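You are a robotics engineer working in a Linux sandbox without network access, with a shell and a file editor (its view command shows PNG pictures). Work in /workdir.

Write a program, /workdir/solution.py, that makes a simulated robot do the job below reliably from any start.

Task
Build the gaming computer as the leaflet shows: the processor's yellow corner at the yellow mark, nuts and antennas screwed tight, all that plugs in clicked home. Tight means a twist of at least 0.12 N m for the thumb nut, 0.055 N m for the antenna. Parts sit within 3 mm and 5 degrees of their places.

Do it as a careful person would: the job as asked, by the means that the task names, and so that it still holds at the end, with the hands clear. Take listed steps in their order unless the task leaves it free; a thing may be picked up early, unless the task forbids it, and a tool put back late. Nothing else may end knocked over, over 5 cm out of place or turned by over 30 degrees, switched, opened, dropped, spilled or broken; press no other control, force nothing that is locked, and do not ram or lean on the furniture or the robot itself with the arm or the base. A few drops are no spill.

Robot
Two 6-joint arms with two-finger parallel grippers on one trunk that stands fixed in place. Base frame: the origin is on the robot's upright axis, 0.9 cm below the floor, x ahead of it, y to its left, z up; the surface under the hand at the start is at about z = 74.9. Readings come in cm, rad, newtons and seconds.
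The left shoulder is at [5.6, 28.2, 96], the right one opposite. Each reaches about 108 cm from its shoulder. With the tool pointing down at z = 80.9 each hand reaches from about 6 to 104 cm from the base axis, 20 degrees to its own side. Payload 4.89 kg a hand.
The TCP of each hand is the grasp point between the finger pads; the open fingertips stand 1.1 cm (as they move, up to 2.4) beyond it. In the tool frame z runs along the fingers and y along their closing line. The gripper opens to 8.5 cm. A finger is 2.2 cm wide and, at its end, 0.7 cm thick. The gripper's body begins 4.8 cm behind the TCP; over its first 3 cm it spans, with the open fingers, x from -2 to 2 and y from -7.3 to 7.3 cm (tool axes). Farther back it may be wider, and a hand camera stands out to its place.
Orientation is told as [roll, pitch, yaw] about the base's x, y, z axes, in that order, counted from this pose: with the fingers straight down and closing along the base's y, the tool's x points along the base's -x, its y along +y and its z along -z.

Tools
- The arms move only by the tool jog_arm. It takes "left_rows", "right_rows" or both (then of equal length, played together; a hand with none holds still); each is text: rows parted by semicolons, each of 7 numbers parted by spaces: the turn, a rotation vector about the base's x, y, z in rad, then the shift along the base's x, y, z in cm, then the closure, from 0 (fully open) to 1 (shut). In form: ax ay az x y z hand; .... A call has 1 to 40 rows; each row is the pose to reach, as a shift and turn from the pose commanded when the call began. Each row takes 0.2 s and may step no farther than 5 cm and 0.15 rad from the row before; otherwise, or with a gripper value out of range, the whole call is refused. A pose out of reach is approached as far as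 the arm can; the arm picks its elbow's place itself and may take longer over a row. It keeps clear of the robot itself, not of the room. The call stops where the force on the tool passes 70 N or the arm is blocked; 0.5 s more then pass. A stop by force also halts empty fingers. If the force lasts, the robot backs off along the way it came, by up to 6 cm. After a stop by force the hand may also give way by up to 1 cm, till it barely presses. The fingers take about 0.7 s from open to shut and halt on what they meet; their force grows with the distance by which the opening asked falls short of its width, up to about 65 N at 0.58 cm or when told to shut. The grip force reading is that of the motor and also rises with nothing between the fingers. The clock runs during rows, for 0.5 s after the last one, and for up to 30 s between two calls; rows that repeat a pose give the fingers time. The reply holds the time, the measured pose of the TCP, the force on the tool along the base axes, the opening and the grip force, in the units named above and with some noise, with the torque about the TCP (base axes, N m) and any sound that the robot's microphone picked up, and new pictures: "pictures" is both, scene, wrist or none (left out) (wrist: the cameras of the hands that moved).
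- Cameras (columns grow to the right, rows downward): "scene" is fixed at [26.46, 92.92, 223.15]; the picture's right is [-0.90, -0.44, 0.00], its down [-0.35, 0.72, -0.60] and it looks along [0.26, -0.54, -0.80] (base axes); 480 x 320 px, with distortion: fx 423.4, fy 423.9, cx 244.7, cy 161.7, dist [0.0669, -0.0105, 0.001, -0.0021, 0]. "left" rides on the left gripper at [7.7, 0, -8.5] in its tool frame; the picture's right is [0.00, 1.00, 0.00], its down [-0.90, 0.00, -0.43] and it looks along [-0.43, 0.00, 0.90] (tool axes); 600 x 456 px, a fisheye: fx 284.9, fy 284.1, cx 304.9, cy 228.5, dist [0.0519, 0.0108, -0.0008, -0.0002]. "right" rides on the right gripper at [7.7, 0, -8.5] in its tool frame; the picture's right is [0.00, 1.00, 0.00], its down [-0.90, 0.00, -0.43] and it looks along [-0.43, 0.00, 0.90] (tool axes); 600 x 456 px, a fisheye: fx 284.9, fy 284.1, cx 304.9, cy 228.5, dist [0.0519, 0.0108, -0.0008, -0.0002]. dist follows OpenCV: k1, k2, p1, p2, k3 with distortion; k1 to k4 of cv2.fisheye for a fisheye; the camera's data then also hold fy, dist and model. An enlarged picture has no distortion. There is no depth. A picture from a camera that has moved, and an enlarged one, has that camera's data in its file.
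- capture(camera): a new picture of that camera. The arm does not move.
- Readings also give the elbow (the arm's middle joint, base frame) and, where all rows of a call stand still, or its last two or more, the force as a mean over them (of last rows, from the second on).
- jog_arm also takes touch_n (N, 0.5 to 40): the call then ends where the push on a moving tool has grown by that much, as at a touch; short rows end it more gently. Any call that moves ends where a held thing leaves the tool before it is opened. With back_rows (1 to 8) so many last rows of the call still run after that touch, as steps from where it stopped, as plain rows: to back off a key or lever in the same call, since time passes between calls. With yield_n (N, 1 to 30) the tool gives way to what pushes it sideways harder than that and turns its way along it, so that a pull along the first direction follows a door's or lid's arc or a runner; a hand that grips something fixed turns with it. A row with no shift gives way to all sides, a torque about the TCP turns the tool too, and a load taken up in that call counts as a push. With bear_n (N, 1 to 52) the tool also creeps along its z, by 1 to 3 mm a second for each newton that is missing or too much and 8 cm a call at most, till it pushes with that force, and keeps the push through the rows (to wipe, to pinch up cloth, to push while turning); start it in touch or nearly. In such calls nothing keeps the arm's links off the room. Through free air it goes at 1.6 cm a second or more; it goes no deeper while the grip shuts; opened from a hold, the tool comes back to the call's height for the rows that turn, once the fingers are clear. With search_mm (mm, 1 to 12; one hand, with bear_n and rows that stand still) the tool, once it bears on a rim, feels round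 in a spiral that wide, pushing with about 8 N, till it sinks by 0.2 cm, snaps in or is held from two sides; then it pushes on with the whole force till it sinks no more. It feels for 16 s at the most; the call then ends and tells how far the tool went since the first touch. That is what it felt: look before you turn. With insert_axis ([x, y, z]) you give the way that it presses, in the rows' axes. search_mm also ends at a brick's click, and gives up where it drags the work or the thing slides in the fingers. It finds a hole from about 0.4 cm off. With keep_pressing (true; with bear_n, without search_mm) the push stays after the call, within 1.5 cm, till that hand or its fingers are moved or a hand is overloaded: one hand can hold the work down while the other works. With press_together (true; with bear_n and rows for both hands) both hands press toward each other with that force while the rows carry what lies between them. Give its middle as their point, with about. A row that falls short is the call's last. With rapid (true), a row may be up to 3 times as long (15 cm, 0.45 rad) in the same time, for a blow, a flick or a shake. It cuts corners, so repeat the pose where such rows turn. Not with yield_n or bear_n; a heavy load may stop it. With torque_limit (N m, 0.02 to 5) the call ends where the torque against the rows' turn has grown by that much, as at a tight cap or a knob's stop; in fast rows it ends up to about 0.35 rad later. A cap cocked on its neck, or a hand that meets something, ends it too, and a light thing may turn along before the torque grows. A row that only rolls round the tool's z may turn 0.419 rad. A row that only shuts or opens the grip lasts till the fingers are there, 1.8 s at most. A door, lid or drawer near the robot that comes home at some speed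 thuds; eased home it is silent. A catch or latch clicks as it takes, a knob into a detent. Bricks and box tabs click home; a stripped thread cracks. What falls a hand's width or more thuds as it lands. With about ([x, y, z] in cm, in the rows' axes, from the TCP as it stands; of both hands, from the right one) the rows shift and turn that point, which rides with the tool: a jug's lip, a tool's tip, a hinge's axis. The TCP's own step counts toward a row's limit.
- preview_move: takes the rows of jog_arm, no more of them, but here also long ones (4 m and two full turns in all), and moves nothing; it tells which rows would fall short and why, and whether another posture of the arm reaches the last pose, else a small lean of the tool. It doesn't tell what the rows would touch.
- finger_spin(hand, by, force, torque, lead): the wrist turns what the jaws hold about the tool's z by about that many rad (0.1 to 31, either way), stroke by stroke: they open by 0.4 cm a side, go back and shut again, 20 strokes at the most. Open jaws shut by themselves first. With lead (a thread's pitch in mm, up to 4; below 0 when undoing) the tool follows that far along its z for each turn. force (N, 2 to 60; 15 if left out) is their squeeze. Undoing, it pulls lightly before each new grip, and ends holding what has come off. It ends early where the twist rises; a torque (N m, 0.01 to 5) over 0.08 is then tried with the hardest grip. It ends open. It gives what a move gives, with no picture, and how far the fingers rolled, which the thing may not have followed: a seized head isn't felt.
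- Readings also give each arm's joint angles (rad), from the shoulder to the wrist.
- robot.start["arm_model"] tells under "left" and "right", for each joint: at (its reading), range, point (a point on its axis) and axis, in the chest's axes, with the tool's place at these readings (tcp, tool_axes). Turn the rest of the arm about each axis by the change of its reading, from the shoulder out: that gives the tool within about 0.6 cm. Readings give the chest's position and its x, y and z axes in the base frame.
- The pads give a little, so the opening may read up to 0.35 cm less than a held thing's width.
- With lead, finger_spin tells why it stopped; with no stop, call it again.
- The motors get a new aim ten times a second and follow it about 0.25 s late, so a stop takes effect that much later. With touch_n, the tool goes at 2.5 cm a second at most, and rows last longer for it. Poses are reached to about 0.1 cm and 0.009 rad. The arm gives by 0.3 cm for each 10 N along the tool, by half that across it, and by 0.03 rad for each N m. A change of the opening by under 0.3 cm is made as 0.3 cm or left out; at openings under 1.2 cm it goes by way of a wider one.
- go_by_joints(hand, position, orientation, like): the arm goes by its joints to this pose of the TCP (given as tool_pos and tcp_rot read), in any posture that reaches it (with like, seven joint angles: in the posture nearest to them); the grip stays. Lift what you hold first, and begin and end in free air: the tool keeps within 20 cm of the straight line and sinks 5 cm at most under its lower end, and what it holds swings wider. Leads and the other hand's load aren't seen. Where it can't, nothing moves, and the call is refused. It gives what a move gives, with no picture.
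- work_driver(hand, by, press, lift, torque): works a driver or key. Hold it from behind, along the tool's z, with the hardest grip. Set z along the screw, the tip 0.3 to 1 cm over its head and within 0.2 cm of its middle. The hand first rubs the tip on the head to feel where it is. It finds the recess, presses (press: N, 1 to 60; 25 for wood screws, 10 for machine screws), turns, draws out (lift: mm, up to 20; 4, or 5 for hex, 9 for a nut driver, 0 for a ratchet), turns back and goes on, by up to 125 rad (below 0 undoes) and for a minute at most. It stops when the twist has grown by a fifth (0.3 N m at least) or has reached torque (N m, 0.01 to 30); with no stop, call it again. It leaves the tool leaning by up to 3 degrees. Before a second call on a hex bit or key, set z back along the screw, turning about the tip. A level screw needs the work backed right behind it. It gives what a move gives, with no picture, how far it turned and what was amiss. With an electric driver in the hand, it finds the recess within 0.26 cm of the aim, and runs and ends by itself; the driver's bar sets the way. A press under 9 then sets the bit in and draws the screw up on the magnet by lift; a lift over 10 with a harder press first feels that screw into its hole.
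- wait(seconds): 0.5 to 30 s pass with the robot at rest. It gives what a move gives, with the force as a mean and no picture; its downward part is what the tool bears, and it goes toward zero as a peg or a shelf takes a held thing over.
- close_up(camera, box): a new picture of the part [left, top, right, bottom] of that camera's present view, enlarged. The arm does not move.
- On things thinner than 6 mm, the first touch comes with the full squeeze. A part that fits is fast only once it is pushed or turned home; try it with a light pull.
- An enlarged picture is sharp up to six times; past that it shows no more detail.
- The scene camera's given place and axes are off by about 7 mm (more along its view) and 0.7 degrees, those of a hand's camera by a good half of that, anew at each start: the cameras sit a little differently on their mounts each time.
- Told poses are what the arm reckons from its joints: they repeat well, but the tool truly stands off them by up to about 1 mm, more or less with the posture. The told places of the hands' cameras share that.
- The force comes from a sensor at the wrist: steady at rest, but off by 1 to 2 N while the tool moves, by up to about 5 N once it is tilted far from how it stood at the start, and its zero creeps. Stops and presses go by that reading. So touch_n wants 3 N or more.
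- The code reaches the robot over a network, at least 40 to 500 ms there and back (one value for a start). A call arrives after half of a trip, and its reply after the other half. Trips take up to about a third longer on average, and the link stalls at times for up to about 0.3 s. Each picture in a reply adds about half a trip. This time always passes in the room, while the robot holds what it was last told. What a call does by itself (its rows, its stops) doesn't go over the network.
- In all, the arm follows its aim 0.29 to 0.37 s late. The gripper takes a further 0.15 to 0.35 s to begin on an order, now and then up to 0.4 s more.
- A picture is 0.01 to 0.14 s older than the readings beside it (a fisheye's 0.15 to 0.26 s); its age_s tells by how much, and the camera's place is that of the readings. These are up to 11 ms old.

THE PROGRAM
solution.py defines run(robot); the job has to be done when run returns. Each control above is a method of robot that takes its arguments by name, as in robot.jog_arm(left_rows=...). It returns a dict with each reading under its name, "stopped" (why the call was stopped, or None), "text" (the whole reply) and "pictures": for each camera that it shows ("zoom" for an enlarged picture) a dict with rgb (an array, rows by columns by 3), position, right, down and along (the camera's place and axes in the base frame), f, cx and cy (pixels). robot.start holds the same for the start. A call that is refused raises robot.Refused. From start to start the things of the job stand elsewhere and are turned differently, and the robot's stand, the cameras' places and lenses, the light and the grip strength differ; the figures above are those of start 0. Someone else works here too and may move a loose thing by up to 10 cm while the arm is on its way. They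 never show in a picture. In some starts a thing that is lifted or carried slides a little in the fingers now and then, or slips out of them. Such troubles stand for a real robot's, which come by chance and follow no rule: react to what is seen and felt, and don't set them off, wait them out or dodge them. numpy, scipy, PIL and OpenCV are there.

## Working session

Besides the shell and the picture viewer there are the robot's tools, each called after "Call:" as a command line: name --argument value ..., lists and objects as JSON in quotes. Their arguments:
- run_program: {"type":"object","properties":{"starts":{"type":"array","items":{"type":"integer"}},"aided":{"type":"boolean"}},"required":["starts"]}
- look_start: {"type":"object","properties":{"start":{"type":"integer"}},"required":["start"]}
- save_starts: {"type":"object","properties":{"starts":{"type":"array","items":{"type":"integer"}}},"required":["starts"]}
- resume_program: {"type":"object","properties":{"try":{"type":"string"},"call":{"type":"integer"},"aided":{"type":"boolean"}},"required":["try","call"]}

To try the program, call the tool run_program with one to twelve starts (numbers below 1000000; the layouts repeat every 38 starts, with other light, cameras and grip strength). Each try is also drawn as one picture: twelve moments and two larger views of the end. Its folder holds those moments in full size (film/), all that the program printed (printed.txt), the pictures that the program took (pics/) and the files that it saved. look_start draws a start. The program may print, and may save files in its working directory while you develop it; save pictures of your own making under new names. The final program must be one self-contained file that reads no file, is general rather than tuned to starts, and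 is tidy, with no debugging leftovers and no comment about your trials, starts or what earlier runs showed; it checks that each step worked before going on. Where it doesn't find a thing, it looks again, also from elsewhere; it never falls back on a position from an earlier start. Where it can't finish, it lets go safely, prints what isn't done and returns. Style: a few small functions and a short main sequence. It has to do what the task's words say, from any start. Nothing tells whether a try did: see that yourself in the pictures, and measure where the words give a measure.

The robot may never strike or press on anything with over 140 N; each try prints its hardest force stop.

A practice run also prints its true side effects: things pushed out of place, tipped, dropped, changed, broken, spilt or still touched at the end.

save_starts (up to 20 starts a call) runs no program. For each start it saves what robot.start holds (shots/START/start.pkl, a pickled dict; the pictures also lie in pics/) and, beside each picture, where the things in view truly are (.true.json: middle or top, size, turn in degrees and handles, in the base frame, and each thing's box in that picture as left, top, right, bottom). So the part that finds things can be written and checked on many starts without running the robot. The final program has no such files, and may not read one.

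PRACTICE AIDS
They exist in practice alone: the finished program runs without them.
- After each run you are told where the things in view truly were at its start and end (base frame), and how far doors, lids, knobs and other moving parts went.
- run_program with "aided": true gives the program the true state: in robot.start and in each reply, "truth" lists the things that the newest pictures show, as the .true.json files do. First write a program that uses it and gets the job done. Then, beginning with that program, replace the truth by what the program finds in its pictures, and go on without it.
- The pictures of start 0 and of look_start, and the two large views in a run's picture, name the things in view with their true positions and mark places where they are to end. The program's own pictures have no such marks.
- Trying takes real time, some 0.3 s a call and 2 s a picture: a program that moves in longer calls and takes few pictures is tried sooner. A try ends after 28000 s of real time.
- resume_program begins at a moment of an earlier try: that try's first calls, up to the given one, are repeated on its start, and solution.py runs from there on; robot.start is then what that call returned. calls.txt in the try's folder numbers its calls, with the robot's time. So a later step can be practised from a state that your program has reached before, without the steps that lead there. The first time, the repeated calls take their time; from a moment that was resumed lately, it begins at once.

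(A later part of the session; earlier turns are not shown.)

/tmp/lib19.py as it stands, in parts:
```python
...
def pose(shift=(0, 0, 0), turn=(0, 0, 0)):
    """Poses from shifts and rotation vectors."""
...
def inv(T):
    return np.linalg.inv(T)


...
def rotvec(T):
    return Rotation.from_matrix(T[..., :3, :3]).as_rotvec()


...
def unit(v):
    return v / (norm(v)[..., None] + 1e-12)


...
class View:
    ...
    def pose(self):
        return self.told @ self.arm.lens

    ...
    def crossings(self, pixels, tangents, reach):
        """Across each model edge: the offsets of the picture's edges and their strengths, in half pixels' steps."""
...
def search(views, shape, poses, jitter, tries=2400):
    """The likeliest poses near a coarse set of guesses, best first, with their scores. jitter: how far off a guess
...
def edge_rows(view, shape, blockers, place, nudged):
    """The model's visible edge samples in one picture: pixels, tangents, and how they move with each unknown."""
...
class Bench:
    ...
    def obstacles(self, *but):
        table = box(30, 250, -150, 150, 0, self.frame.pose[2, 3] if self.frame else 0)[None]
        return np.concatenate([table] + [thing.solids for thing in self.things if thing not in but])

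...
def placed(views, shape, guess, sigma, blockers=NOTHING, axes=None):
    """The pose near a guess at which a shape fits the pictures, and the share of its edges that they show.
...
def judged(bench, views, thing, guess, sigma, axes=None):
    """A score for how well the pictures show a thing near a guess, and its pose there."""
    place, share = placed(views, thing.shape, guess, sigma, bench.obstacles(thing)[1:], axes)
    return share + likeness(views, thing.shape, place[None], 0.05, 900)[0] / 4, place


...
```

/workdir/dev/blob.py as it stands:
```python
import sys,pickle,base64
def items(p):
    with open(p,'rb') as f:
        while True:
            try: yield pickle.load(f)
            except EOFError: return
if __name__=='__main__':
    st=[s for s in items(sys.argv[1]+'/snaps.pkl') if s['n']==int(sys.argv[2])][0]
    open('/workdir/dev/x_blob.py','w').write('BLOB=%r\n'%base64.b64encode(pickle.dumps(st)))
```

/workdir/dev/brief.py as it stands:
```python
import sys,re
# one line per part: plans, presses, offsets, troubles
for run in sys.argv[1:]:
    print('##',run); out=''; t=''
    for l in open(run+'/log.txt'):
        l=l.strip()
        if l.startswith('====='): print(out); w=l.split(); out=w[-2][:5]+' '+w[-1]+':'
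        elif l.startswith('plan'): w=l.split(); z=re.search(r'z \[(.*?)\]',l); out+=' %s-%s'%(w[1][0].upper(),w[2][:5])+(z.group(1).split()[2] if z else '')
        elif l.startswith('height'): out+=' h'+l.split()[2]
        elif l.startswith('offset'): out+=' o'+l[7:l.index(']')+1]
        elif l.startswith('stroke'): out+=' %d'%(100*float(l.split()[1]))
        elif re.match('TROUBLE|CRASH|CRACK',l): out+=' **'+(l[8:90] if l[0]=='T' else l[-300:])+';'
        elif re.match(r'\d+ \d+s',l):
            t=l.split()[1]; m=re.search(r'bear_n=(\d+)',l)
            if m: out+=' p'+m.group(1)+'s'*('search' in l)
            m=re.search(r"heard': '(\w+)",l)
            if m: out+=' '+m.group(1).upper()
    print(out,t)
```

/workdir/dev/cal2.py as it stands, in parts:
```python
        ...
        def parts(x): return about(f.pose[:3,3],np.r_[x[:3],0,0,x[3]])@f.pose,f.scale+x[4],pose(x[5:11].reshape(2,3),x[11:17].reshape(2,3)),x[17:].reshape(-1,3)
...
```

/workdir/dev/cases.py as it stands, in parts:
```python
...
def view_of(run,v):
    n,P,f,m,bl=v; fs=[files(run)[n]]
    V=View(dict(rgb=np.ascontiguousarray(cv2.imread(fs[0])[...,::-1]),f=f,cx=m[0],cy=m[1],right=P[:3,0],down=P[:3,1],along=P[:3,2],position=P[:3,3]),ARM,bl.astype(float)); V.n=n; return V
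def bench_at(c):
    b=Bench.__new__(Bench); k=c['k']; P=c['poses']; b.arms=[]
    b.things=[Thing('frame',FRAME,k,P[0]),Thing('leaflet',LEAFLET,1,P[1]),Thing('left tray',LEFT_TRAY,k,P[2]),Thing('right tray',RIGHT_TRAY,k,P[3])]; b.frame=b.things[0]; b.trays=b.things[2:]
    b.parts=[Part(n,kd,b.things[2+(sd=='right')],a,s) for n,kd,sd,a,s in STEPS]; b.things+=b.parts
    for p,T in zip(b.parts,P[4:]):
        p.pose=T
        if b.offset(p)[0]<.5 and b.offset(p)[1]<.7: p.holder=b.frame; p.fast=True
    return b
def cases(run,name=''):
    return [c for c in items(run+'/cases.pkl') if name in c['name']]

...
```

View /workdir/dev/m.png

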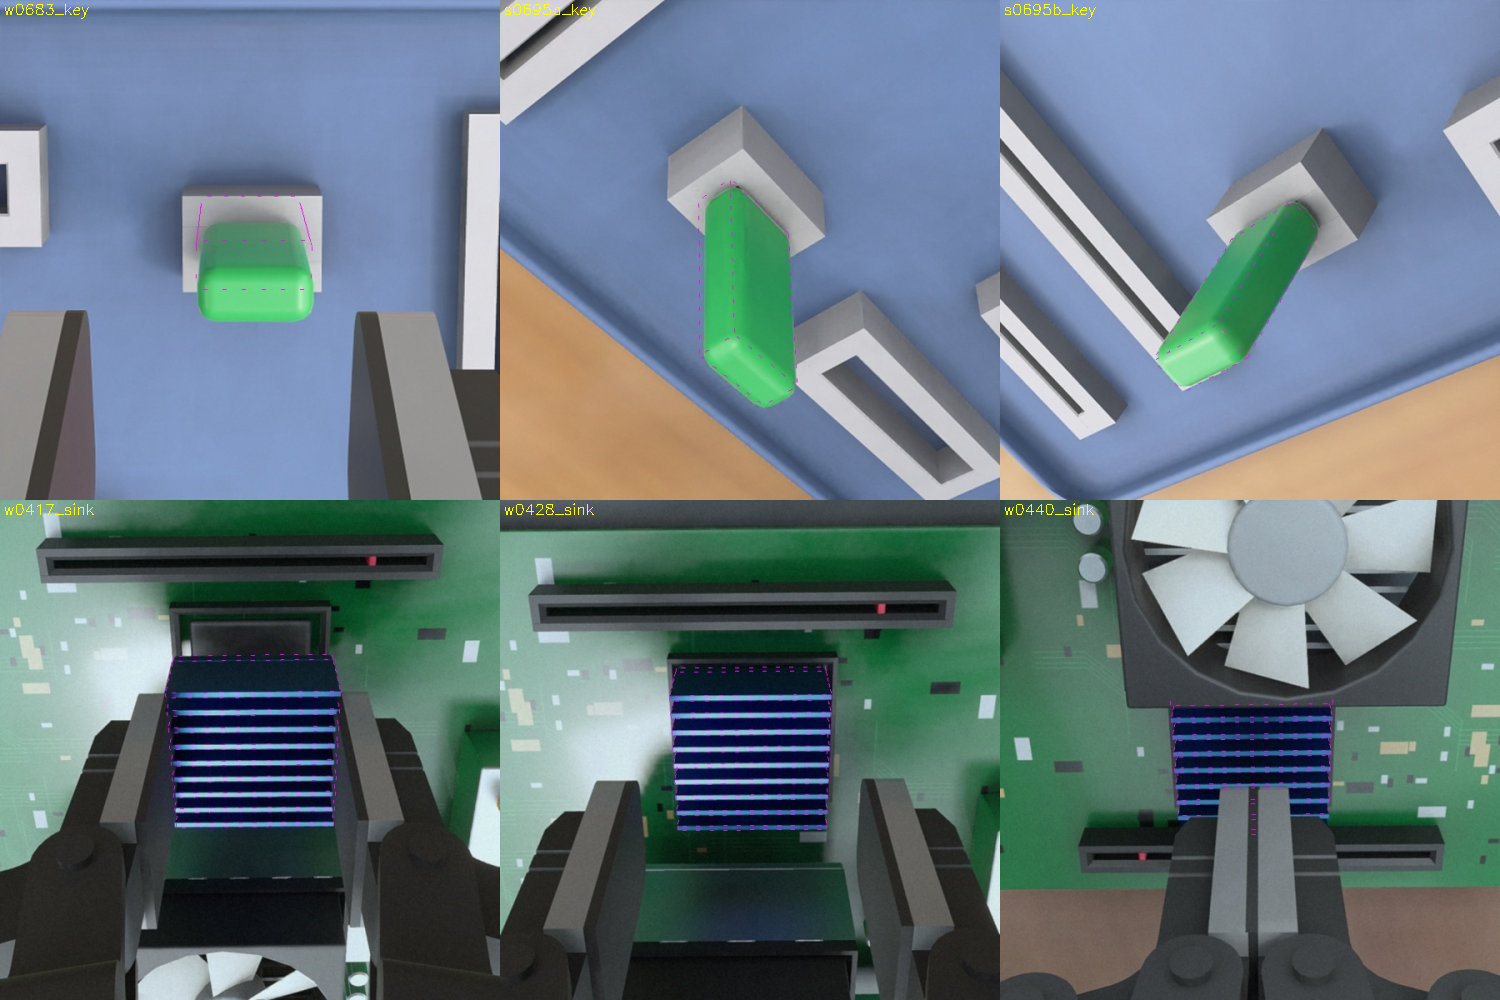

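```bash
cd /workdir; python dev/brief.py runs/019_start* | grep -E "^(##|sink|fan)" | cut -c1-150 | paste - - - - | sed 's/## runs.019_start//; s/-mount//g' | cut -c1-330; cat > dev/ev4.py <<'E'
from cases import *
for run in sys.argv[2:]:
    out=[]
    for c in cases(run,sys.argv[1]):
        if c['sigma'][2]!=.2 or c['axes'] is not None: continue
        b=bench_at(c); p=[t for t in b.things if t.name==c['name']][0]; v=view_of(run,c['views'][-1]); S=b.frame.pose@p.seat
        s,P=judged(b,[v],p,S,[.15,.15,.0,0,0,.02]); L=inv(S)@P
        out.append('%s yaw %.1f eye %s'%(L[:2,3].round(2),np.degrees(rotvec(L)[2]),unit((inv(S)@v.pose)[:3,3])[:2].round(1)))
    print(run[-2:],*out[:4],sep=' | ')
E
python dev/ev4.py sink runs/019_start*
```

```text
0	fan 257: L-1. p8 SNAP h-.13 p1 h-.13 o[.13 -.05 .01]	fan 280: L-1. p8 h.02 p25 SNAP h-.1 p1 h-.1 o[.04 -.07 0.]	sink 304: L-1. p8 SNAP h-.01 p1 h-.01 o[.04 .03 .01]
13	fan 282: L-.92 p8 h-.07 p25 SNAP h-.21 p1 h-.21 o[.12 -.01 0.]	fan 307: L-1. p8 SNAP h-.04 p1 h-.05 o[.14 -.06 .01]	sink 330: L-1. p8 SNAP h-.03 p1 h-.04 o[.06 .08 .01]
14	fan 332: L-1. p8 h-.02 p25 h-.05 p38 h-.34 p1 h-.3 o[.09 -.02 .01] p20 p36 p52 SNAP p1 o[.14 -.03 .01]	fan 368: L-.99 p8 h.11 p25 h.01 p38 h-.27 p1 h-.21 o[.12 .07 .01] p20 p36 SNAP p1 o[.13 -.04 .01]	sink 403: L-1. p8 h.04 p25 h.01 p38 h-.35 p1 h-.33 o[.02 .12 .01] p20 p36 p52 p52 p1 o[.01 .11 .01] L-1. p8 h.01 p25 h-.03 p38
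17	fan 297: L-.97 **301 first fan the first fan is not where it was; o[26.48 -5.17 .18] L-.97 **322 first fan the frame is not where it was; 	fan 340: L-set_d-1. **350 second fan it has slid in the fingers; L-set_d-1. R-.92 **368 second fan it has slid in the fingers; R-.93 p8 h.	sink 425: L-push o[38.4 -1.6 .99] L-push o[40.89 
18	fan 332: L-.92 p8 h.03 p25 SNAP h-.1 p1 h-.09 o[.01 -.03 0.]	fan 356: L-.97 p8 h.05 p25 SNAP h-.07 p1 h-.07 o[.03 -.03 .01]	sink 380: L-1. p8 SNAP h-.02 p1 h-.02 o[.06 .04 0.]
2	fan 243: L-1. **254 first fan the frame is not where it was; L-1. p8 SNAP h-.11 p1 h-.11 o[.11 0. .01]	fan 274: L-1. p8 SNAP h-.06 p1 h-.06 o[.11 -.03 .01]	sink 297: L-.99 p8 h.1 p25 h.09 p38 h.08 p52 SNAP h-.02 p1 h-.02 o[.05 .09 .01]
21	fan 294: L-.99 p8 SNAP h-.08 p1 h-.08 o[.07 -.01 .01]	fan 318: L-.92 p8 h.14 p25 SNAP h-.04 p1 h-.04 o[.07 -.01 0.]	sink 342: L-set_d-1. R-1. p8 h.08 p25 h.07 p38 h.06 p52 h.05 p1 h.08 o[.01 .11 .01] p20 p36 p52 p52 p1 o[.02 .1 .01] R-1. p8 h-.01 p25 h-.
22	fan 278: L-1. p8 h.07 p25 SNAP h-.13 p1 h-.12 o[.07 -.16 .01]	fan 302: L-1. p8 h.03 p25 h.01 p38 SNAP h-.09 p1 h-.09 o[.12 -.09 0.]	sink 327: L-1. p8 h.08 p25 SNAP h-.03 p1 h-.03 o[.04 .03 .01]
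23	fan 237: L-1. p8 h.14 p25 SNAP h-.11 p1 h-.11 o[.1 .02 .01]	fan 261: L-1. p8 h.01 p25 SNAP h-.1 p1 h-.1 o[.1 -.04 .01]	sink 285: L-.99 p8 h.1 p25 h.07 p38 h.06 p52 SNAP h-.01 p1 h-.01 o[.07 .06 0.]
24	fan 562: L-1. **567 first fan the first fan is not where it was; o[33.34 -5.52 .02] L-1. p8 h.02 p25 h.01 p38 h0. p52 SNAP h-.09 p1 h-.08 	fan 604: L-.97 p8 h.05 p25 h.04 p38 h.03 p52 SNAP h-.09 p1 h-.09 o[.09 -.03 0.]	sink 630: L-set_d-1. R-1. p8 h.08 p25 SNAP h-.03 p1 h-.03 o[.01 .02 .01]
5	fan 292: L-.97 p8 h.26 p25 h.24 p25s SNAP h-.04 p1 h-.04 o[.08 .08 .01]	fan 318: L-.92 p8 h.09 p25 SNAP h-.01 p1 h-0. o[.14 -.02 .01]	sink 342: L-.99 p8 h.07 p25 h.05 p38 h.04 p52 h.04 p1 h.08 o[.06 .1 .01] p20 p36 p52 SNAP p1 o[.03 .02 .01]
9	fan 266: L-1. p8 h-.02 p25 h-.04 p38 h-.14 p1 h-.11 o[.07 .01 0.] p20 p36 p52 SNAP p1 o[.11 .04 .01]	fan 303: L-1. p8 h.09 p25 h.07 p38 h-.24 p1 h-.12 o[.13 .11 0.] p20 p36 p52 SNAP p1 o[.09 .06 .01]	sink 339: L-1. p8 h.11 p25 h.08 p38 h-.23 p1 h-.21 o[.07 .16 .01] p20 p36 p52 SNAP p1 o[.01 .01 0.]
t0 | [-0.04 -0.01] yaw -0.1 eye [ 0.  -0.4]
13 | [-0.06  0.01] yaw -0.0 eye [ 0.  -0.5]
14 | [-0.01  0.05] yaw -0.0 eye [-0.  -0.5] | [-0.01 -0.05] yaw 0.3 eye [0.  0.5] | [ 0.01 -0.04] yaw 0.0 eye [0.  0.5] | [ 0.   -0.06] yaw -0.1 eye [0.  0.5]
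17
18 | [-0.05 -0.02] yaw 0.1 eye [-0.  -0.5]
t2 | [-0.05  0.01] yaw 0.0 eye [ 0.  -0.4]
21 | [-0.   -0.05] yaw -0.5 eye [0.  0.5] | [-0.02 -0.03] yaw -0.4 eye [-0.   0.5] | [-0.02  0.01] yaw -0.2 eye [0.  0.5]
22 | [-0.04 -0.  ] yaw -0.1 eye [ 0.  -0.5]
23 | [-0.07 -0.01] yaw 0.1 eye [-0.  -0.4]
24 | [0.   0.01] yaw -0.1 eye [-0.   0.5]
t5 | [-0.06  0.05] yaw -0.2 eye [ 0.  -0.5] | [-0.03 -0.01] yaw 0.1 eye [ 0.2 -0.5]
t9 | [-0.04  0.11] yaw -0.2 eye [-0.  -0.5] | [ 0.   -0.01] yaw -0.1 eye [0.  0.5]
```

```bash
cd /workdir; for s in 21 13 2; do grep -A3 "^plan" runs/019_start$s/log.txt | grep -E "^watch" | grep -v frame | sed -E 's/watch (first |second )?//; s/ TRUE.*//; s/\] \[.*/]/' | tr '\n' ';' | cut -c1-1300; echo; done; cat > dev/t.py <<'E'
from cases import *
run='runs/019_start21'
c=cases(run,'key')[0]; b=bench_at(c); p=b.parts[15]; v=view_of(run,c['views'][-1]); print(v.focal,v.grain)
for jit in (.4,.8):
    P,S=search([v],p.shape,p.pose[None],[jit,jit,.05,0,0,.06,0],600); print(S,P[0,:3,3]-p.pose[:3,3])
    s,Q=judged(b,[v],p,P[0],c['sigma']); print(s,Q[:3,3]-p.pose[:3,3],placed([v],p.shape,Q,c['sigma'],b.obstacles(p)[1:])[1])
L=inv(v.pose)@Q; px,tn,sl,db=edge_rows(v,p.shape,np.concatenate([b.obstacles(p)[1:],v.blockers]),L,[L])
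o,st=v.crossings(px,tn,12)
for q,t,a,s in zip(px,tn,o,st): print(q.round(),t.round(1),'%.1f %.2f'%(a[s.argmax()],s.max()),end=' | ')
print(db.mean())
E
python dev/t.py
```

```text
processor .69/1.42 [-.06 .13 -.01];processor .74/1.52 [.07 .01 0.];cooler .63/1.06 .63/1.06 [-.09 .09 .02];thumb nut .73/1.12 .75/1.13 [-.04 .13 -0.];thumb nut .74/1.07 .73/1.09 [-.03 .11 -0.];fan .78/1.37 [-.07 .06 -.02];fan .71/1.35 [-.02 .1 -.02];heat sink .78/1.22 [-.02 .09 .01];heat sink .76/1.16 .80/1.20 [.06 .04 .02];heat sink .75/1.11 .81/1.18 [.03 -.02 .03];memory stick .50/.74 .52/.73 [-.13 .02 0.];memory stick .70/1.25 [-.09 -.01 -0.];power module .83/1.38 [-.05 -.05 0.];sound card .87/1.25 [-.02 -.06 .01];graphics card .60/1.29 [.03 -.01 -0.];graphics card .35/.83 .34/.84 [.04 -.01 0.];graphics card .62/1.33 [.05 .04 -.01];graphics card .46/.79 .47/.75 [.08 -.1 .04];purple drive .74/1.59 [-.01 .06 -0.];orange drive .83/1.59 [-.06 .02 -0.];teal drive .77/1.52 [-.05 -.05 -0.];teal drive .48/1.07 .54/1.08 [.01 -.01 -.05];flash key .20/.25 .15/.22 [0. 0. 0.];flash key .13/.10 .21/.24 [0. 0. 0.];flash key .19/.22 .19/.22 [0. 0. 0.];flash key .13/.11 .15/.12 [0. 0. 0.];flash key .14/.11 .16/.13 [0. 0. 0.];flash key .17/.15 .18/.15 [0. 0. 0.];flash key .24/.27 .15/.14 [0. 0. 0.];flash key .17/.16 .15/.14 [0. 0. 0.];flash key .13/.09 .14/.10 [0. 0. 0.];flash key .19/.16 .18/.15 [0. 0. 0.];flash key .17/.16 .17/.15 [0. 0. 0.];

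processor .88/1.64 [-.05 -.06 0.];cooler .59/1.02 .59/1.03 [.01 -.02 .04];thumb nut .62/1.02 .66/1.05 [-.02 -.05 0.];thumb nut .64/1.07 .66/1.09 [.01 -.05 0.];fan .88/1.51 [-0. .03 -.01];fan .71/1.35 [.05 -0. -.02];heat sink .73/1.19 .83/1.31 [.03 .01 .02];memory stick .54/.78 .56/.81 [-.07 -.05 -0.];memory stick .50/.75 .52/.76 [-.1 -.05 0.];power module .63/1.30 [.02 -.09 0.];sound card .76/1.06 .82/1.13 [.02 -.06 -.01];graphics card .34/.85 .35/.86 [.02 .01 0.];graphics card .63/1.36 [.01 -.06 -.01];purple drive .72/1.38 [.09 -.01 -.01];orange drive .70/1.31 [.12 -.01 -.01];teal drive .70/1.31 [.1 .03 -.02];flash key .39/.84 .37/.81 [.64 .01 0.];antenna .43/.96 .41/.93 [.02 -.02 0.];antenna .42/.96 .43/.98 [.01 -.01 0.];

processor .76/1.48 [-.04 .18 -.01];cooler .59/1.01 .59/1.02 [-.02 .09 .07];thumb nut .65/.96 .65/.96 [.02 .13 -0.];thumb nut .67/1.00 .69/1.00 [0. .13 -0.];fan .64/1.19 .75/1.31 [0. .04 -.03];fan .55/1.17 .73/1.35 [.07 .12 -.16];heat sink .73/1.19 .74/1.20 [.02 .13 0.];memory stick .63/.81 .65/.85 [-.09 .04 0.];memory stick .62/1.14 .62/1.13 [-.06 .04 0.];power module .64/1.29 [-.05 -.03 -0.];sound card .83/1.13 .86/1.14 [.01 -.03 0.];graphics card .53/.95 .50/.89 [.02 -.02 .02];purple drive .62/1.30 [.01 .02 0.];orange drive .75/1.38 [.04 .04 .02];teal drive .71/1.36 [.05 .06 .01];flash key .51/.88 .48/.86 [.47 -.07 0.];antenna .43/.87 .47/.94 [.03 .16 -0.];

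1670.4 0.12
[1.221 1.181 1.173 1.172 1.158] [ 0.619 -0.049  0.023]
0.7207509356167952 [ 0.475 -0.046  0.019] 0.336372805758479
[1.605 1.593 1.588 1.584 1.576] [ 0.515 -0.054  0.003]
0.7607638650829363 [ 0.477 -0.046  0.001] 0.37785905900241473
[364. 327.] [-1.  0.] -2.2 0.92 | [341. 327.] [-1.  0.] 9.3 0.91 | [318. 327.] [-1.  0.] 9.3 0.89 | [294. 327.] [-1.  0.] 9.1 0.87 | [271. 327.] [-1.  0.] -9.8 0.87 | [248. 327.] [-1.  0.] 6.5 0.31 | [352. 269.] [-1.  0.] 10.9 0.09 | [332. 269.] [-1.  0.] 2.4 0.86 | [312. 269.] [-1.  0.] 2.2 0.91 | [292. 269.] [-1.  0.] 2.6 0.93 | [272. 269.] [-1.  0.] 2.2 0.96 | [252. 269.] [-1.  0.] -0.2 0.16 | [361. 279.] [0.3 1. ] 1.3 0.89 | [362. 283.] [0.3 1. ] 1.0 0.95 | [363. 287.] [0.3 1. ] 0.8 0.95 | [365. 292.] [0.3 1. ] 0.7 0.98 | [366. 296.] [0.3 1. ] 0.7 0.98 | [367. 301.] [0.3 1. ] 0.7 0.98 | [368. 306.] [0.3 1. ] 0.7 0.99 | [369. 311.] [0.3 1. ] 0.7 0.99 | [371. 316.] [0.3 1. ] 0.8 0.98 | [372. 321.] [0.3 1. ] 0.9 0.99 | [373. 327.] [0.3 1. ] 1.0 0.99 | [375. 332.] [0.3 1. ] 1.0 0.96 | [237. 337.] [0. 1.] -0.3 0.82 | [237. 370.] [0. 1.] -8.7 0.46 | [242. 281.] [-0.1  1. ] -1.7 0.75 | [242. 285.] [-0.1  1. ] -1.4 0.89 | [242. 289.] [-0.1  1. ] -1.2 0.92 | [241. 294.] [-0.1  1. ] -1.3 0.91 | [241. 298.] [-0.1  1. ] -0.9 0.96 | [240. 303.] [-0.1  1. ] -0.7 0.97 | [240. 308.] [-0.1  1. ] -0.6 0.98 | [239. 313.] [-0.1  1. ] -0.4 0.98 | [238. 318.] [-0.1  1. ] -0.4 0.98 | [238. 323.] [-0.1  1. ] -0.5 0.98 | [237. 329.] [-0.1  1. ] -0.5 0.99 | [237. 334.] [-0.1  1. ] -0.7 1.00 | [248. 386.] [ 1. -0.] -4.2 0.19 | [271. 386.] [ 1. -0.] -0.7 0.99 | [294. 386.] [ 1. -0.] -0.7 0.99 | [317. 386.] [ 1. -0.] -0.7 0.99 | [340. 386.] [ 1. -0.] -0.9 0.99 | [363. 386.] [ 1. -0.] -3.6 0.24 | [375. 370.] [ 0. -1.] -0.9 0.56 | [375. 337.] [ 0. -1.] 10.4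 0.99 | 1.7273053200984108
```

```bash
cd /workdir; grep -h -A2 "^plan" runs/018_start*/log.txt | grep "watch flash"; sed -n '/===== second memory/,$p' runs/019_start24/log.txt | sed -n 12,48p | cut -c1-150; sed -n '/===== first thumb/,/===== second thumb/p' runs/019_start24/log.txt | grep -E "^(watch f.*nut|TROUBLE|plan|sharp|snap)" | cut -c1-170
```

```text
watch flash key .61/1.05 .61/1.06 [.5 .11 0.] [-0. 0. 0.] 
watch flash key .66/1.08 .64/1.07 [.56 0. .01] [-0. 0. -0.] 
miss [0. -.07 -.13]
700 2667s r 2 [71.19 -33.24 78.32] F [-.3 0. .4] Mz .0 w .72 79.4 
miss [0. -.07 -.13]
701 2669s r 7 [71.18 -33.24 81.34] F [0. -.1 -1.3] Mz -.01 w .72 79.8 
miss [-.01 -.07 -.11]
702 2676s r 30 [80.83 -4.56 89.71] F [-.3 -.2 -.7] Mz .01 w .72 79.5 
miss [-0. -.05 -.12]
watch frame .52/.95 [-0. -.01 .01] [0. 0. 0.] TRUE [-.04 .01 -.44] tilt 0
watch second memory stick .24/.39 .33/.47 [0. 0. 0.] [-0. -0. -0.] TRUE [-.03 -.01 -.05] tilt 1
watch second memory stick .21/.41 .37/.53 [-.44 .19 1.19] [3.1 5.9 -.8] TRUE [-3.5 1.53 -1.05] tilt 1
TROUBLE 705 second memory stick it has slid in the fingers
plan right hand_over 9.9 z [-.02 .69 -.72] w .67
706 2688s r 26 [80.8 3.08 96.13] F [.3 -.7 -.8] Mz .0 w .72 79.6 
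miss [-.05 -.08 -.13]
watch second memory stick .13/.26 .12/.25 [0. 0. 0.] [-0. -0. 0.] TRUE [3.62 -1.47 -.8] tilt 13
watch second memory stick .10/.08 .25/.31 [0. 0. 0.] [0. 0. 0.] TRUE [-1.14 .32 .68] tilt 13
TROUBLE 708 second memory stick the second memory stick is not where it was
plan right hand_over 8.9 z [-.02 .69 -.72] w .67
709 2698s r 34 [62.29 -19.99 97.19] F [2.1 -10. -8.2] Mz -.88 w .72 80.4 row 27 (right hand): the arm was blocked (hand on something outside) {' up to
TROUBLE 709 second memory stick the right arm was stopped on its way: stopped in row 27 (right hand): the arm was blocked (hand on something outside);
plan right hand_over 9.6 z [-.02 .69 -.72] w .67
710 2706s r 31 [67.73 -6.74 101.14] F [-.4 -2.8 -2.] Mz .07 w .72 79.2 {', up to 6 N': '', 'tops so far': 1} the right wrist leant on something, up to
TROUBLE 710 second memory stick the right arm was stopped on its way: it fell short
plan right hand_over 9.5 z [-.02 .69 -.72] w .67
711 2710s r 26 [67.51 -7.31 100.16] F [.4 -2.7 -2.] Mz -.06 w .72 79.8 {'tops so far': 1} stops so far: 1
TROUBLE 711 second memory stick the right arm was stopped on its way: it fell short
plan right hand_over 9.3 z [-.02 .69 -.72] w .67
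712 2713s r 25 [67.02 -8.62 98.47] F [.4 -3. -2.] Mz -.07 w .72 80.2 {'tops so far': 1} stops so far: 1
TROUBLE 712 second memory stick the right arm was stopped on its way: it fell short
plan right hand_over 9.6 z [-.02 .69 -.72] w .67
713 2716s r 26 [66.71 -9.05 97.76] F [0. -3.3 -1.9] Mz -.03 w .72 80.2 {'tops so far': 1} stops so far: 1
TROUBLE 713 second memory stick the right arm was stopped on its way: it fell short
plan right hand_over 9.7 z [-.02 .69 -.72] w .67
714 2719s r 8 [66.74 -9. 97.75] F [.3 -3.2 -2.] Mz -.08 w .72 79.8 {'tops so far': 1} stops so far: 1
TROUBLE 714 second memory stick the right arm was stopped on its way: it fell short
plan right hand_over 9.0 z [-.02 .69 -.72] w .67
715 2722s r 34 [65.68 -9.9 96.11] F [0. -3.4 -1.9] Mz -.1 w .72 79.6 {'tops so far': 1} stops so far: 1
snap 73
plan left mount .4 z [-0. .13 -.99] w 1.86
watch first thumb nut .64/.96 .65/.98 [-.09 .17 -0.] [-0. -0. 0.] TRUE [-.12 -.05 -.09] tilt 0
watch first thumb nut .73/1.05 .74/1.05 [-.02 0. -.01] [-0. -0. -0.] TRUE [-.1 -.06 -.08] tilt 0
TROUBLE 82 first thumb nut it slipped out of the fingers
snap 82
sharpen .01/.26 .01/.27 .01/.27 .01/.26 [71.49 4.68 74.89] up [.01 .99 .11] TRUE [12.61 7.32 .01] tilt 68
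sharpen .06/.35 .06/.39 .06/.37 .08/.40 .05/.33 .06/.39 .10/.32 .07/.31 .09/.40 .06/.32 .06/.36 .09/.41 .06/.30 .08/.30 .09/.32 .07/.31 [83.56 9.93 74.53] up [.16 -.21 .9
sharpen .01/.35 .01/.36 .01/.35 .02/.35 .01/.35 .02/.36 .01/.37 .00/.35 .01/.36 .01/.35 .01/.35 .01/.35 .01/.35 .01/.35 .01/.37 .01/.35 [71.57 25.55 75.13] up [.13 -.07 .
sharpen .03/.31 .03/.31 .03/.30 .03/.27 [107.7 5.27 73.74] up [.12 .95 -.28] TRUE [-23.6 6.73 1.16] tilt 68
sharpen .13/.40 .12/.40 .09/.20 .06/.15 [84.22 11.95 75.05] up [.15 .98 -.1] TRUE [-.12 .05 -.15] tilt 68
sharpen .04/.30 .03/.29 .03/.29 .04/.30 [61.74 -12.09 73.34] up [-.01 .95 -.32] TRUE [22.36 24.09 1.56] tilt 68
sharpen .02/.27 .00/.25 .00/.19 .01/.19 [90.25 -24.98 74.28] up [.05 .99 .16] TRUE [-6.15 36.98 .62] tilt 68
sharpen .00/.29 .00/.27 .01/.31 .00/.25 .01/.31 .00/.27 .01/.29 .01/.27 .01/.30 .01/.27 .00/.29 .00/.28 .00/.27 .00/.25 .01/.26 .01/.27 [75.66 45.02 75.14] up [-.13 .22 -
sharpen .01/.25 .00/.24 .01/.25 .01/.25 [91.59 -27.63 75.58] up [.26 .97 -.02] TRUE [-7.49 39.63 -.68] tilt 68
sharpen .01/.13 .00/.12 .00/.13 .01/.13 [101.43 41.53 74.28] up [-.06 .99 .08] TRUE [-15.63 -8.93 1.52] tilt 0
sharpen .02/.24 .01/.22 .01/.22 .01/.21 .01/.24 .01/.22 .01/.22 .01/.20 .01/.26 .01/.20 .01/.22 .01/.21 .01/.22 .01/.19 .01/.23 .01/.19 [112.33 6.79 75.37] up [-.26 .25 .
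sharpen .02/.12 .01/.12 .01/.12 .01/.12 [112.77 6.19 74.56] up [-.07 .92 -.38] TRUE [-28.67 5.81 .34] tilt 68
sharpen .05/.31 .04/.30 .03/.32 .06/.33 [60.28 -24.93 74.43] up [.11 .98 .14] TRUE [23.82 36.93 .47] tilt 68
sharpen .05/.33 .03/.41 .04/.40 .03/.40 .03/.40 .03/.40 .03/.41 .01/.35 .02/.39 .01/.34 .02/.40 .03/.41 .03/.40 .01/.34 .04/.42 .01/.34 [98.34 -11.95 75.11] up [.24 .1 -.
sharpen .00/.10 .01/.10 .00/.10 .00/.10 .01/.11 .00/.10 .01/.11 .01/.09 .01/.10 .01/.09 .01/.10 .01/.10 .01/.11 .01/.10 .00/.11 .01/.09 [124.11 33.45 75.41] up [-0. .13 .
sharpen .14/.36 .18/.44 .07/.34 .08/.34 [90. -39.55 75.13] up [.08 .98 -.19] TRUE [-5.9 51.55 -.23] tilt 68
sharpen .01/.20 .01/.20 .01/.19 .02/.21 .02/.21 .01/.21 .05/.27 .04/.26 .03/.26 .04/.26 .01/.20 .01/.20 .05/.27 .04/.26 .04/.26 .04/.26 [98.17 -38.63 75.68] up [-.07 .12 
sharpen .34/.71 .24/.65 .38/.75 .33/.66 [62.46 -43.16 75.45] up [.06 .99 .11] TRUE [21.64 55.16 -.55] tilt 68
sharpen .30/.67 .34/.60 .31/.67 .16/.47 [62.94 -43.88 75.41] up [.23 .97 -.03] TRUE [21.16 55.88 -.51] tilt 68
snap 167
plan right set_down 5.5 z [-0. -.79 -.61] w 1.86
watch first thumb nut .00/.09 .00/.10 [0. 0. 0.] [0. -0. -0.] TRUE [21.16 55.88 -.51] tilt 68
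TROUBLE 169 first thumb nut the first thumb nut is not where it was
snap 169
sharpen .00/.41 .00/.40 .18/.53 .06/.37 [62.7 -43.74 74.71] up [.01 .98 .19] TRUE [21.4 55.74 .19] tilt 68
sharpen .00/.31 .15/.32 .23/.53 .14/.41 [62.84 -44.05 74.91] up [-.2 .97 .12] TRUE [21.26 56.05 -.01] tilt 68
sharpen .08/.40 .07/.39 .05/.41 .09/.34 [62.45 -42.66 76.12] up [-.21 .98 .06] TRUE [21.65 54.66 -1.22] tilt 68
sharpen .00/.46 .00/.44 .00/.44 .00/.36 [62.15 -43.03 74.14] up [-.1 .92 -.39] TRUE [21.95 55.03 .76] tilt 68
sharpen .41/.78 .43/.79 .37/.68 .33/.62 [63.2 -42.99 75.27] up [.23 .97 0.] TRUE [20.9 54.99 -.37] tilt 68
snap 192
TROUBLE 192 first thumb nut no way to take it to its seat was found
snap 192
sharpen .00/.38 .06/.41 .00/.36 .03/.30 [62.67 -42.79 74.81] up [-.06 .98 -.17] TRUE [21.43 54.79 .09] tilt 68
sharpen .08/.24 .05/.26 .00/.32 .23/.52 [62.7 -42.93 75.16] up [-.23 .97 0.] TRUE [21.4 54.93 -.26] tilt 68
sharpen .12/.39 .09/.33 .11/.31 .17/.48 [63.33 -43.08 75.33] up [-.1 1. 0.] TRUE [20.77 55.08 -.43] tilt 68
sharpen .00/.46 .00/.45 .24/.68 .00/.39 [62.6 -43.78 75.13] up [.09 1. .03] TRUE [21.5 55.78 -.23] tilt 68
sharpen .28/.65 .31/.64 .25/.53 .24/.53 [63.2 -42.99 75.33] up [.28 .96 -.04] TRUE [20.9 54.99 -.43] tilt 68
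snap 213
TROUBLE 213 first thumb nut no way to take it to its seat was found
snap 213
sharpen .00/.37 .00/.37 .00/.34 .00/.30 [62.28 -43.26 74.64] up [.17 .98 .02] TRUE [21.82 55.26 .26] tilt 68
sharpen .22/.50 .13/.41 .00/.27 .13/.36 [62.61 -43.53 75.08] up [.27 .95 -.13] TRUE [21.49 55.53 -.18] tilt 68
sharpen .13/.44 .15/.47 .17/.47 .20/.32 [62.63 -42.97 75.15] up [-.09 .99 -.12] TRUE [21.47 54.97 -.25] tilt 68
sharpen .31/.59 .33/.60 .24/.56 .36/.60 [62.76 -42.94 75.07] up [-.1 .99 -.1] TRUE [21.34 54.94 -.17] tilt 68
sharpen .08/.37 .06/.34 .03/.28 .03/.28 [75.61 -59.65 74.79] up [-.05 1. -.01] TRUE [8.49 71.65 .11] tilt 68
sharpen .05/.36 .04/.35 .05/.36 .05/.36 .05/.37 .05/.35 .11/.44 .05/.35 .11/.43 .05/.35 .09/.41 .05/.36 .14/.47 .05/.35 .14/.47 .04/.34 [91.28 -29.85 75.9] up [-.53 .14 .
sharpen .01/.11 .00/.08 .03/.14 .00/.08 .07/.19 .00/.08 .04/.15 .00/.08 .06/.18 .00/.08 .11/.23 .00/.08 .07/.17 .01/.06 .04/.15 .00/.08 [92.12 -30.09 76.89] up [.63 -.29 
sharpen .11/.37 .11/.38 .02/.24 .03/.24 [58.86 -23.47 74.33] up [-.06 .96 -.27] TRUE [25.24 35.47 .57] tilt 68
snap 245
TROUBLE 245 first thumb nut no way to take it to its seat was found
snap 245
sharpen .07/.30 .11/.49 .00/.35 .04/.30 [62.87 -43.66 75.06] up [-.04 .99 .15] TRUE [21.23 55.66 -.16] tilt 68
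sharpen .00/.27 .12/.29 .00/.26 .16/.35 [62.96 -43.72 75.02] up [.05 .99 -.1] TRUE [21.14 55.72 -.12] tilt 68
sharpen .18/.37 .09/.27 .28/.53 .31/.54 [62.69 -43.47 75.04] up [.04 1. .01] TRUE [21.41 55.47 -.14] tilt 68
sharpen .00/.35 .00/.26 .00/.32 .09/.37 [62.47 -43.32 74.62] up [-.03 1. -.06] TRUE [21.63 55.32 .28] tilt 68
sharpen .07/.38 .12/.48 .00/.47 .15/.51 [63.6 -43.13 74.22] up [-.15 .92 .36] TRUE [20.5 55.13 .68] tilt 68
sharpen .13/.37 .21/.31 .15/.37 .21/.29 [62.54 -43.12 76.6] up [-.1 .99 .05] TRUE [21.56 55.12 -1.7] tilt 68
sharpen .02/.23 .02/.23 .03/.25 .00/.23 [73.51 -57.33 74.16] up [.23 .97 .02] TRUE [10.59 69.33 .74] tilt 68
sharpen .05/.35 .03/.35 .06/.37 .01/.30 [90.22 -40.05 74.45] up [-.11 .95 .3] TRUE [-6.12 52.05 .45] tilt 68
sharpen .04/.32 .01/.29 .06/.33 .03/.29 [64.65 -20. 74.52] up [-.2 .98 .05] TRUE [19.45 32. .38] tilt 68
sharpen .30/.60 .16/.41 .12/.43 .10/.31 [63.24 -43.55 74.91] up [-.25 .97 -.01] TRUE [20.86 55.55 -.01] tilt 68
snap 289
TROUBLE 289 first thumb nut no way to take it to its seat was found
snap 289
sharpen .07/.44 .05/.28 .13/.47 .15/.47 [63.18 -42.84 75.72] up [.12 .99 -.1] TRUE [20.92 54.84 -.82] tilt 68
sharpen .00/.23 .06/.30 .00/.28 .01/.23 [62.69 -44.2 75.18] up [-.08 .98 .15] TRUE [21.41 56.2 -.28] tilt 68
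sharpen .00/.31 .03/.21 .22/.57 .48/.78 [63.09 -43.9 75.18] up [.25 .97 .03] TRUE [21.01 55.9 -.28] tilt 68
snap 301
TROUBLE 301 first thumb nut no way to take it to its seat was found
snap 301
sharpen .00/.41 .00/.40 .00/.39 .00/.31 [62.39 -43.04 74.45] up [.02 .99 -.11] TRUE [21.71 55.04 .45] tilt 68
sharpen .06/.42 .33/.70 .00/.37 .21/.56 [62.64 -43.28 75.16] up [.01 .99 .1] TRUE [21.46 55.28 -.26] tilt 68
sharpen .19/.54 .04/.38 .20/.53 .09/.32 [63.13 -43.14 75.02] up [.23 .97 -.04] TRUE [20.97 55.14 -.12] tilt 68
sharpen .00/.46 .29/.68 .00/.43 .00/.36 [62.88 -43.85 75.06] up [-.03 1. .02] TRUE [21.22 55.85 -.16] tilt 68
sharpen .00/.32 .16/.36 .15/.42 .09/.28 [63.04 -42.99 75.23] up [-.18 .98 -.08] TRUE [21.06 54.99 -.33] tilt 68
sharpen .03/.19 .03/.19 .03/.20 .03/.18 .04/.19 .05/.20 .04/.24 .03/.19 .02/.21 .03/.18 .03/.19 .03/.19 .03/.25 .03/.19 .03/.25 .03/.18 [92.12 -48.94 75.43] up [.18 .06 -
sharpen .02/.32 .02/.33 .02/.34 .02/.33 .02/.35 .02/.35 .01/.31 .01/.30 .01/.31 .01/.30 .02/.33 .02/.35 .01/.30 .01/.30 .01/.30 .01/.30 [89.91 -38.43 75.91] up [.04 -.04 
sharpen .05/.30 .04/.30 .07/.33 .04/.27 [60.95 -24.32 74.49] up [-.11 .99 .09] TRUE [23.15 36.32 .41] tilt 68
sharpen .08/.34 .05/.30 .07/.30 .13/.36 [90.83 -24.18 75.15] up [-.04 .97 -.25] TRUE [-6.73 36.18 -.25] tilt 68
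sharpen .00/.13 .00/.13 .01/.14 .00/.13 .01/.14 .00/.13 .00/.11 .00/.12 .01/.13 .00/.12 .01/.16 .00/.13 .01/.14 .00/.12 .01/.14 .00/.12 [102.04 -58.94 75.57] up [-.2 .18 
sharpen .03/.23 .03/.23 .02/.22 .03/.23 .03/.23 .03/.23 .04/.23 .04/.21 .04/.23 .06/.22 .03/.23 .03/.23 .03/.23 .06/.22 .04/.23 .04/.21 [97.84 -38.58 76.55] up [-.07 -.15
sharpen .04/.30 .03/.29 .08/.34 .05/.30 [89.56 -27.26 75.44] up [.07 .99 .13] TRUE [-5.46 39.26 -.54] tilt 68
sharpen .02/.29 .02/.24 .03/.29 .01/.19 [60.47 -11.62 73.61] up [-.22 .95 .23] TRUE [23.63 23.62 1.29] tilt 68
sharpen .23/.65 .20/.60 .08/.23 .07/.18 [84.24 11.87 75.02] up [.22 .89 .39] TRUE [-.14 .13 -.12] tilt 68
sharpen .26/.78 .46/.93 .16/.46 .16/.30 [84.15 11.91 75.] up [.22 .9 .39] TRUE [-.05 .09 -.1] tilt 68
snap 364
plan right mount 2.0 z [-.16 -.59 -.79] w 1.86
watch first thumb nut .61/1.10 .64/1.16 [-.06 -.01 -0.] [-0. 0. 0.] TRUE [.01 .1 -.1] tilt 68
watch first thumb nut .54/.94 .53/.90 [.01 -.01 -0.] [.1 -.2 -.1] TRUE [0. .1 -.09] tilt 68
watch first thumb nut .70/1.30 [0. -0. -.02] [0. -0. 0.] TRUE [.02 .01 -.1] tilt 1
watch first thumb nut .83/1.44 [0. -0. -0.] [0. -0. 0.] TRUE [.02 -0. -.06] tilt 1
watch first thumb nut .73/1.40 [.02 -.01 .18] [0. .2 -0.] TRUE [-.05 .07 .28] tilt 0
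snap 388
watch first thumb nut .49/1.02 .64/1.17 [-.02 .02 -.22] [-.3 -.1 .1] TRUE [.02 .05 .01] tilt 0
```

```bash
cd /workdir; grep -E "^(709|710|718) " runs/019_start24/log.txt | cut -c1-500; grep -E "^709 " runs/019_start24/calls.txt | cut -c1-300; grep -h -B2 "slipped out" runs/01[89]_start*/log.txt | grep -v -E "^(miss|--)" | cut -c1-170; ls runs/019_start24/film
```

```text
709 2698s r 34 [62.29 -19.99 97.19] F [2.1 -10. -8.2] Mz -.88 w .72 80.4 row 27 (right hand): the arm was blocked (hand on something outside) {' up to 38 N': '', 'tops so far': 1} the right wrist leant on something, up to 38 N stops so far: 1
710 2706s r 31 [67.73 -6.74 101.14] F [-.4 -2.8 -2.] Mz .07 w .72 79.2 {', up to 6 N': '', 'tops so far': 1} the right wrist leant on something, up to 6 N stops so far: 1
718 2735s r 26 [54.2 -13.93 109.06] F [.1 -4.3 -3.1] Mz -.4 w .72 79.6 row 4 (right hand): the force on the tool passed its limit at 81 N (the readings are from after the stop) {' up to 76 N': '', ' arm so far': '76 N', 'tops so far': '3, the hardest at 81 N'} the right forearm leant on something, up to 76 N hardest press of base, trunk or arm so far: 76 N stops so far: 3, the hardest at 81 N
709 2697.9 s jog_arm
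52 108s l 2 [73.5 35.63 78.3] F [-.4 -.3 .4] Mz .01 w 5.15 37.8 
53 110s l 7 [73.47 35.63 81.31] F [0. -.6 -.6] Mz -.01 w 4.06 .1 row 7 (left hand): the held thing left the tool 
TROUBLE 53 cooler it slipped out of the fingers
197 603s l 2 [68.19 63.78 79.27] F [.9 -.1 1.5] Mz .04 w 1.63 37.7 
198 605s l 7 [68.22 63.73 82.01] F [.3 .9 -.1] Mz .02 w .0 30.2 row 6 (left hand): the held thing left the tool 
TROUBLE 198 second thumb nut it slipped out of the fingers
54 109s l 2 [70.02 35.1 78.8] F [0. .2 .7] Mz .0 w 5.28 91.4 
55 111s l 7 [70.07 35.01 81.77] F [0. -.8 -.4] Mz -.02 w 4.23 .0 row 7 (left hand): the held thing left the tool 
TROUBLE 55 cooler it slipped out of the fingers
392 1095s l 25 [42.06 52.01 112.05] F [.5 -1.1 -.3] Mz .05 w 8.47 .1 
393 1102s r 30 [54.69 -1.96 94.09] F [.2 -.9 3.8] Mz -.17 w .0 42.2 row 30 (right hand): the held thing left the tool {'heard': 'thud'}
TROUBLE 393 second memory stick it slipped out of the fingers
81 173s l 7 [84.5 28.26 82.38] F [0. .6 -.5] Mz -.01 w 1.92 79.6 
82 175s l 15 [83.96 7.76 86.11] F [.1 1. -.5] Mz -.02 w .0 64.5 row 7 (left hand): the held thing left the tool 
TROUBLE 82 first thumb nut it slipped out of the fingers
00_0s.png
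01_61s.png
02_114s.png
03_209s.png
04_425s.png
05_599s.png
06_950s.png
07_1276s.png
08_1597s.png
09_1982s.png
10_2322s.png
11_2761s.png
```

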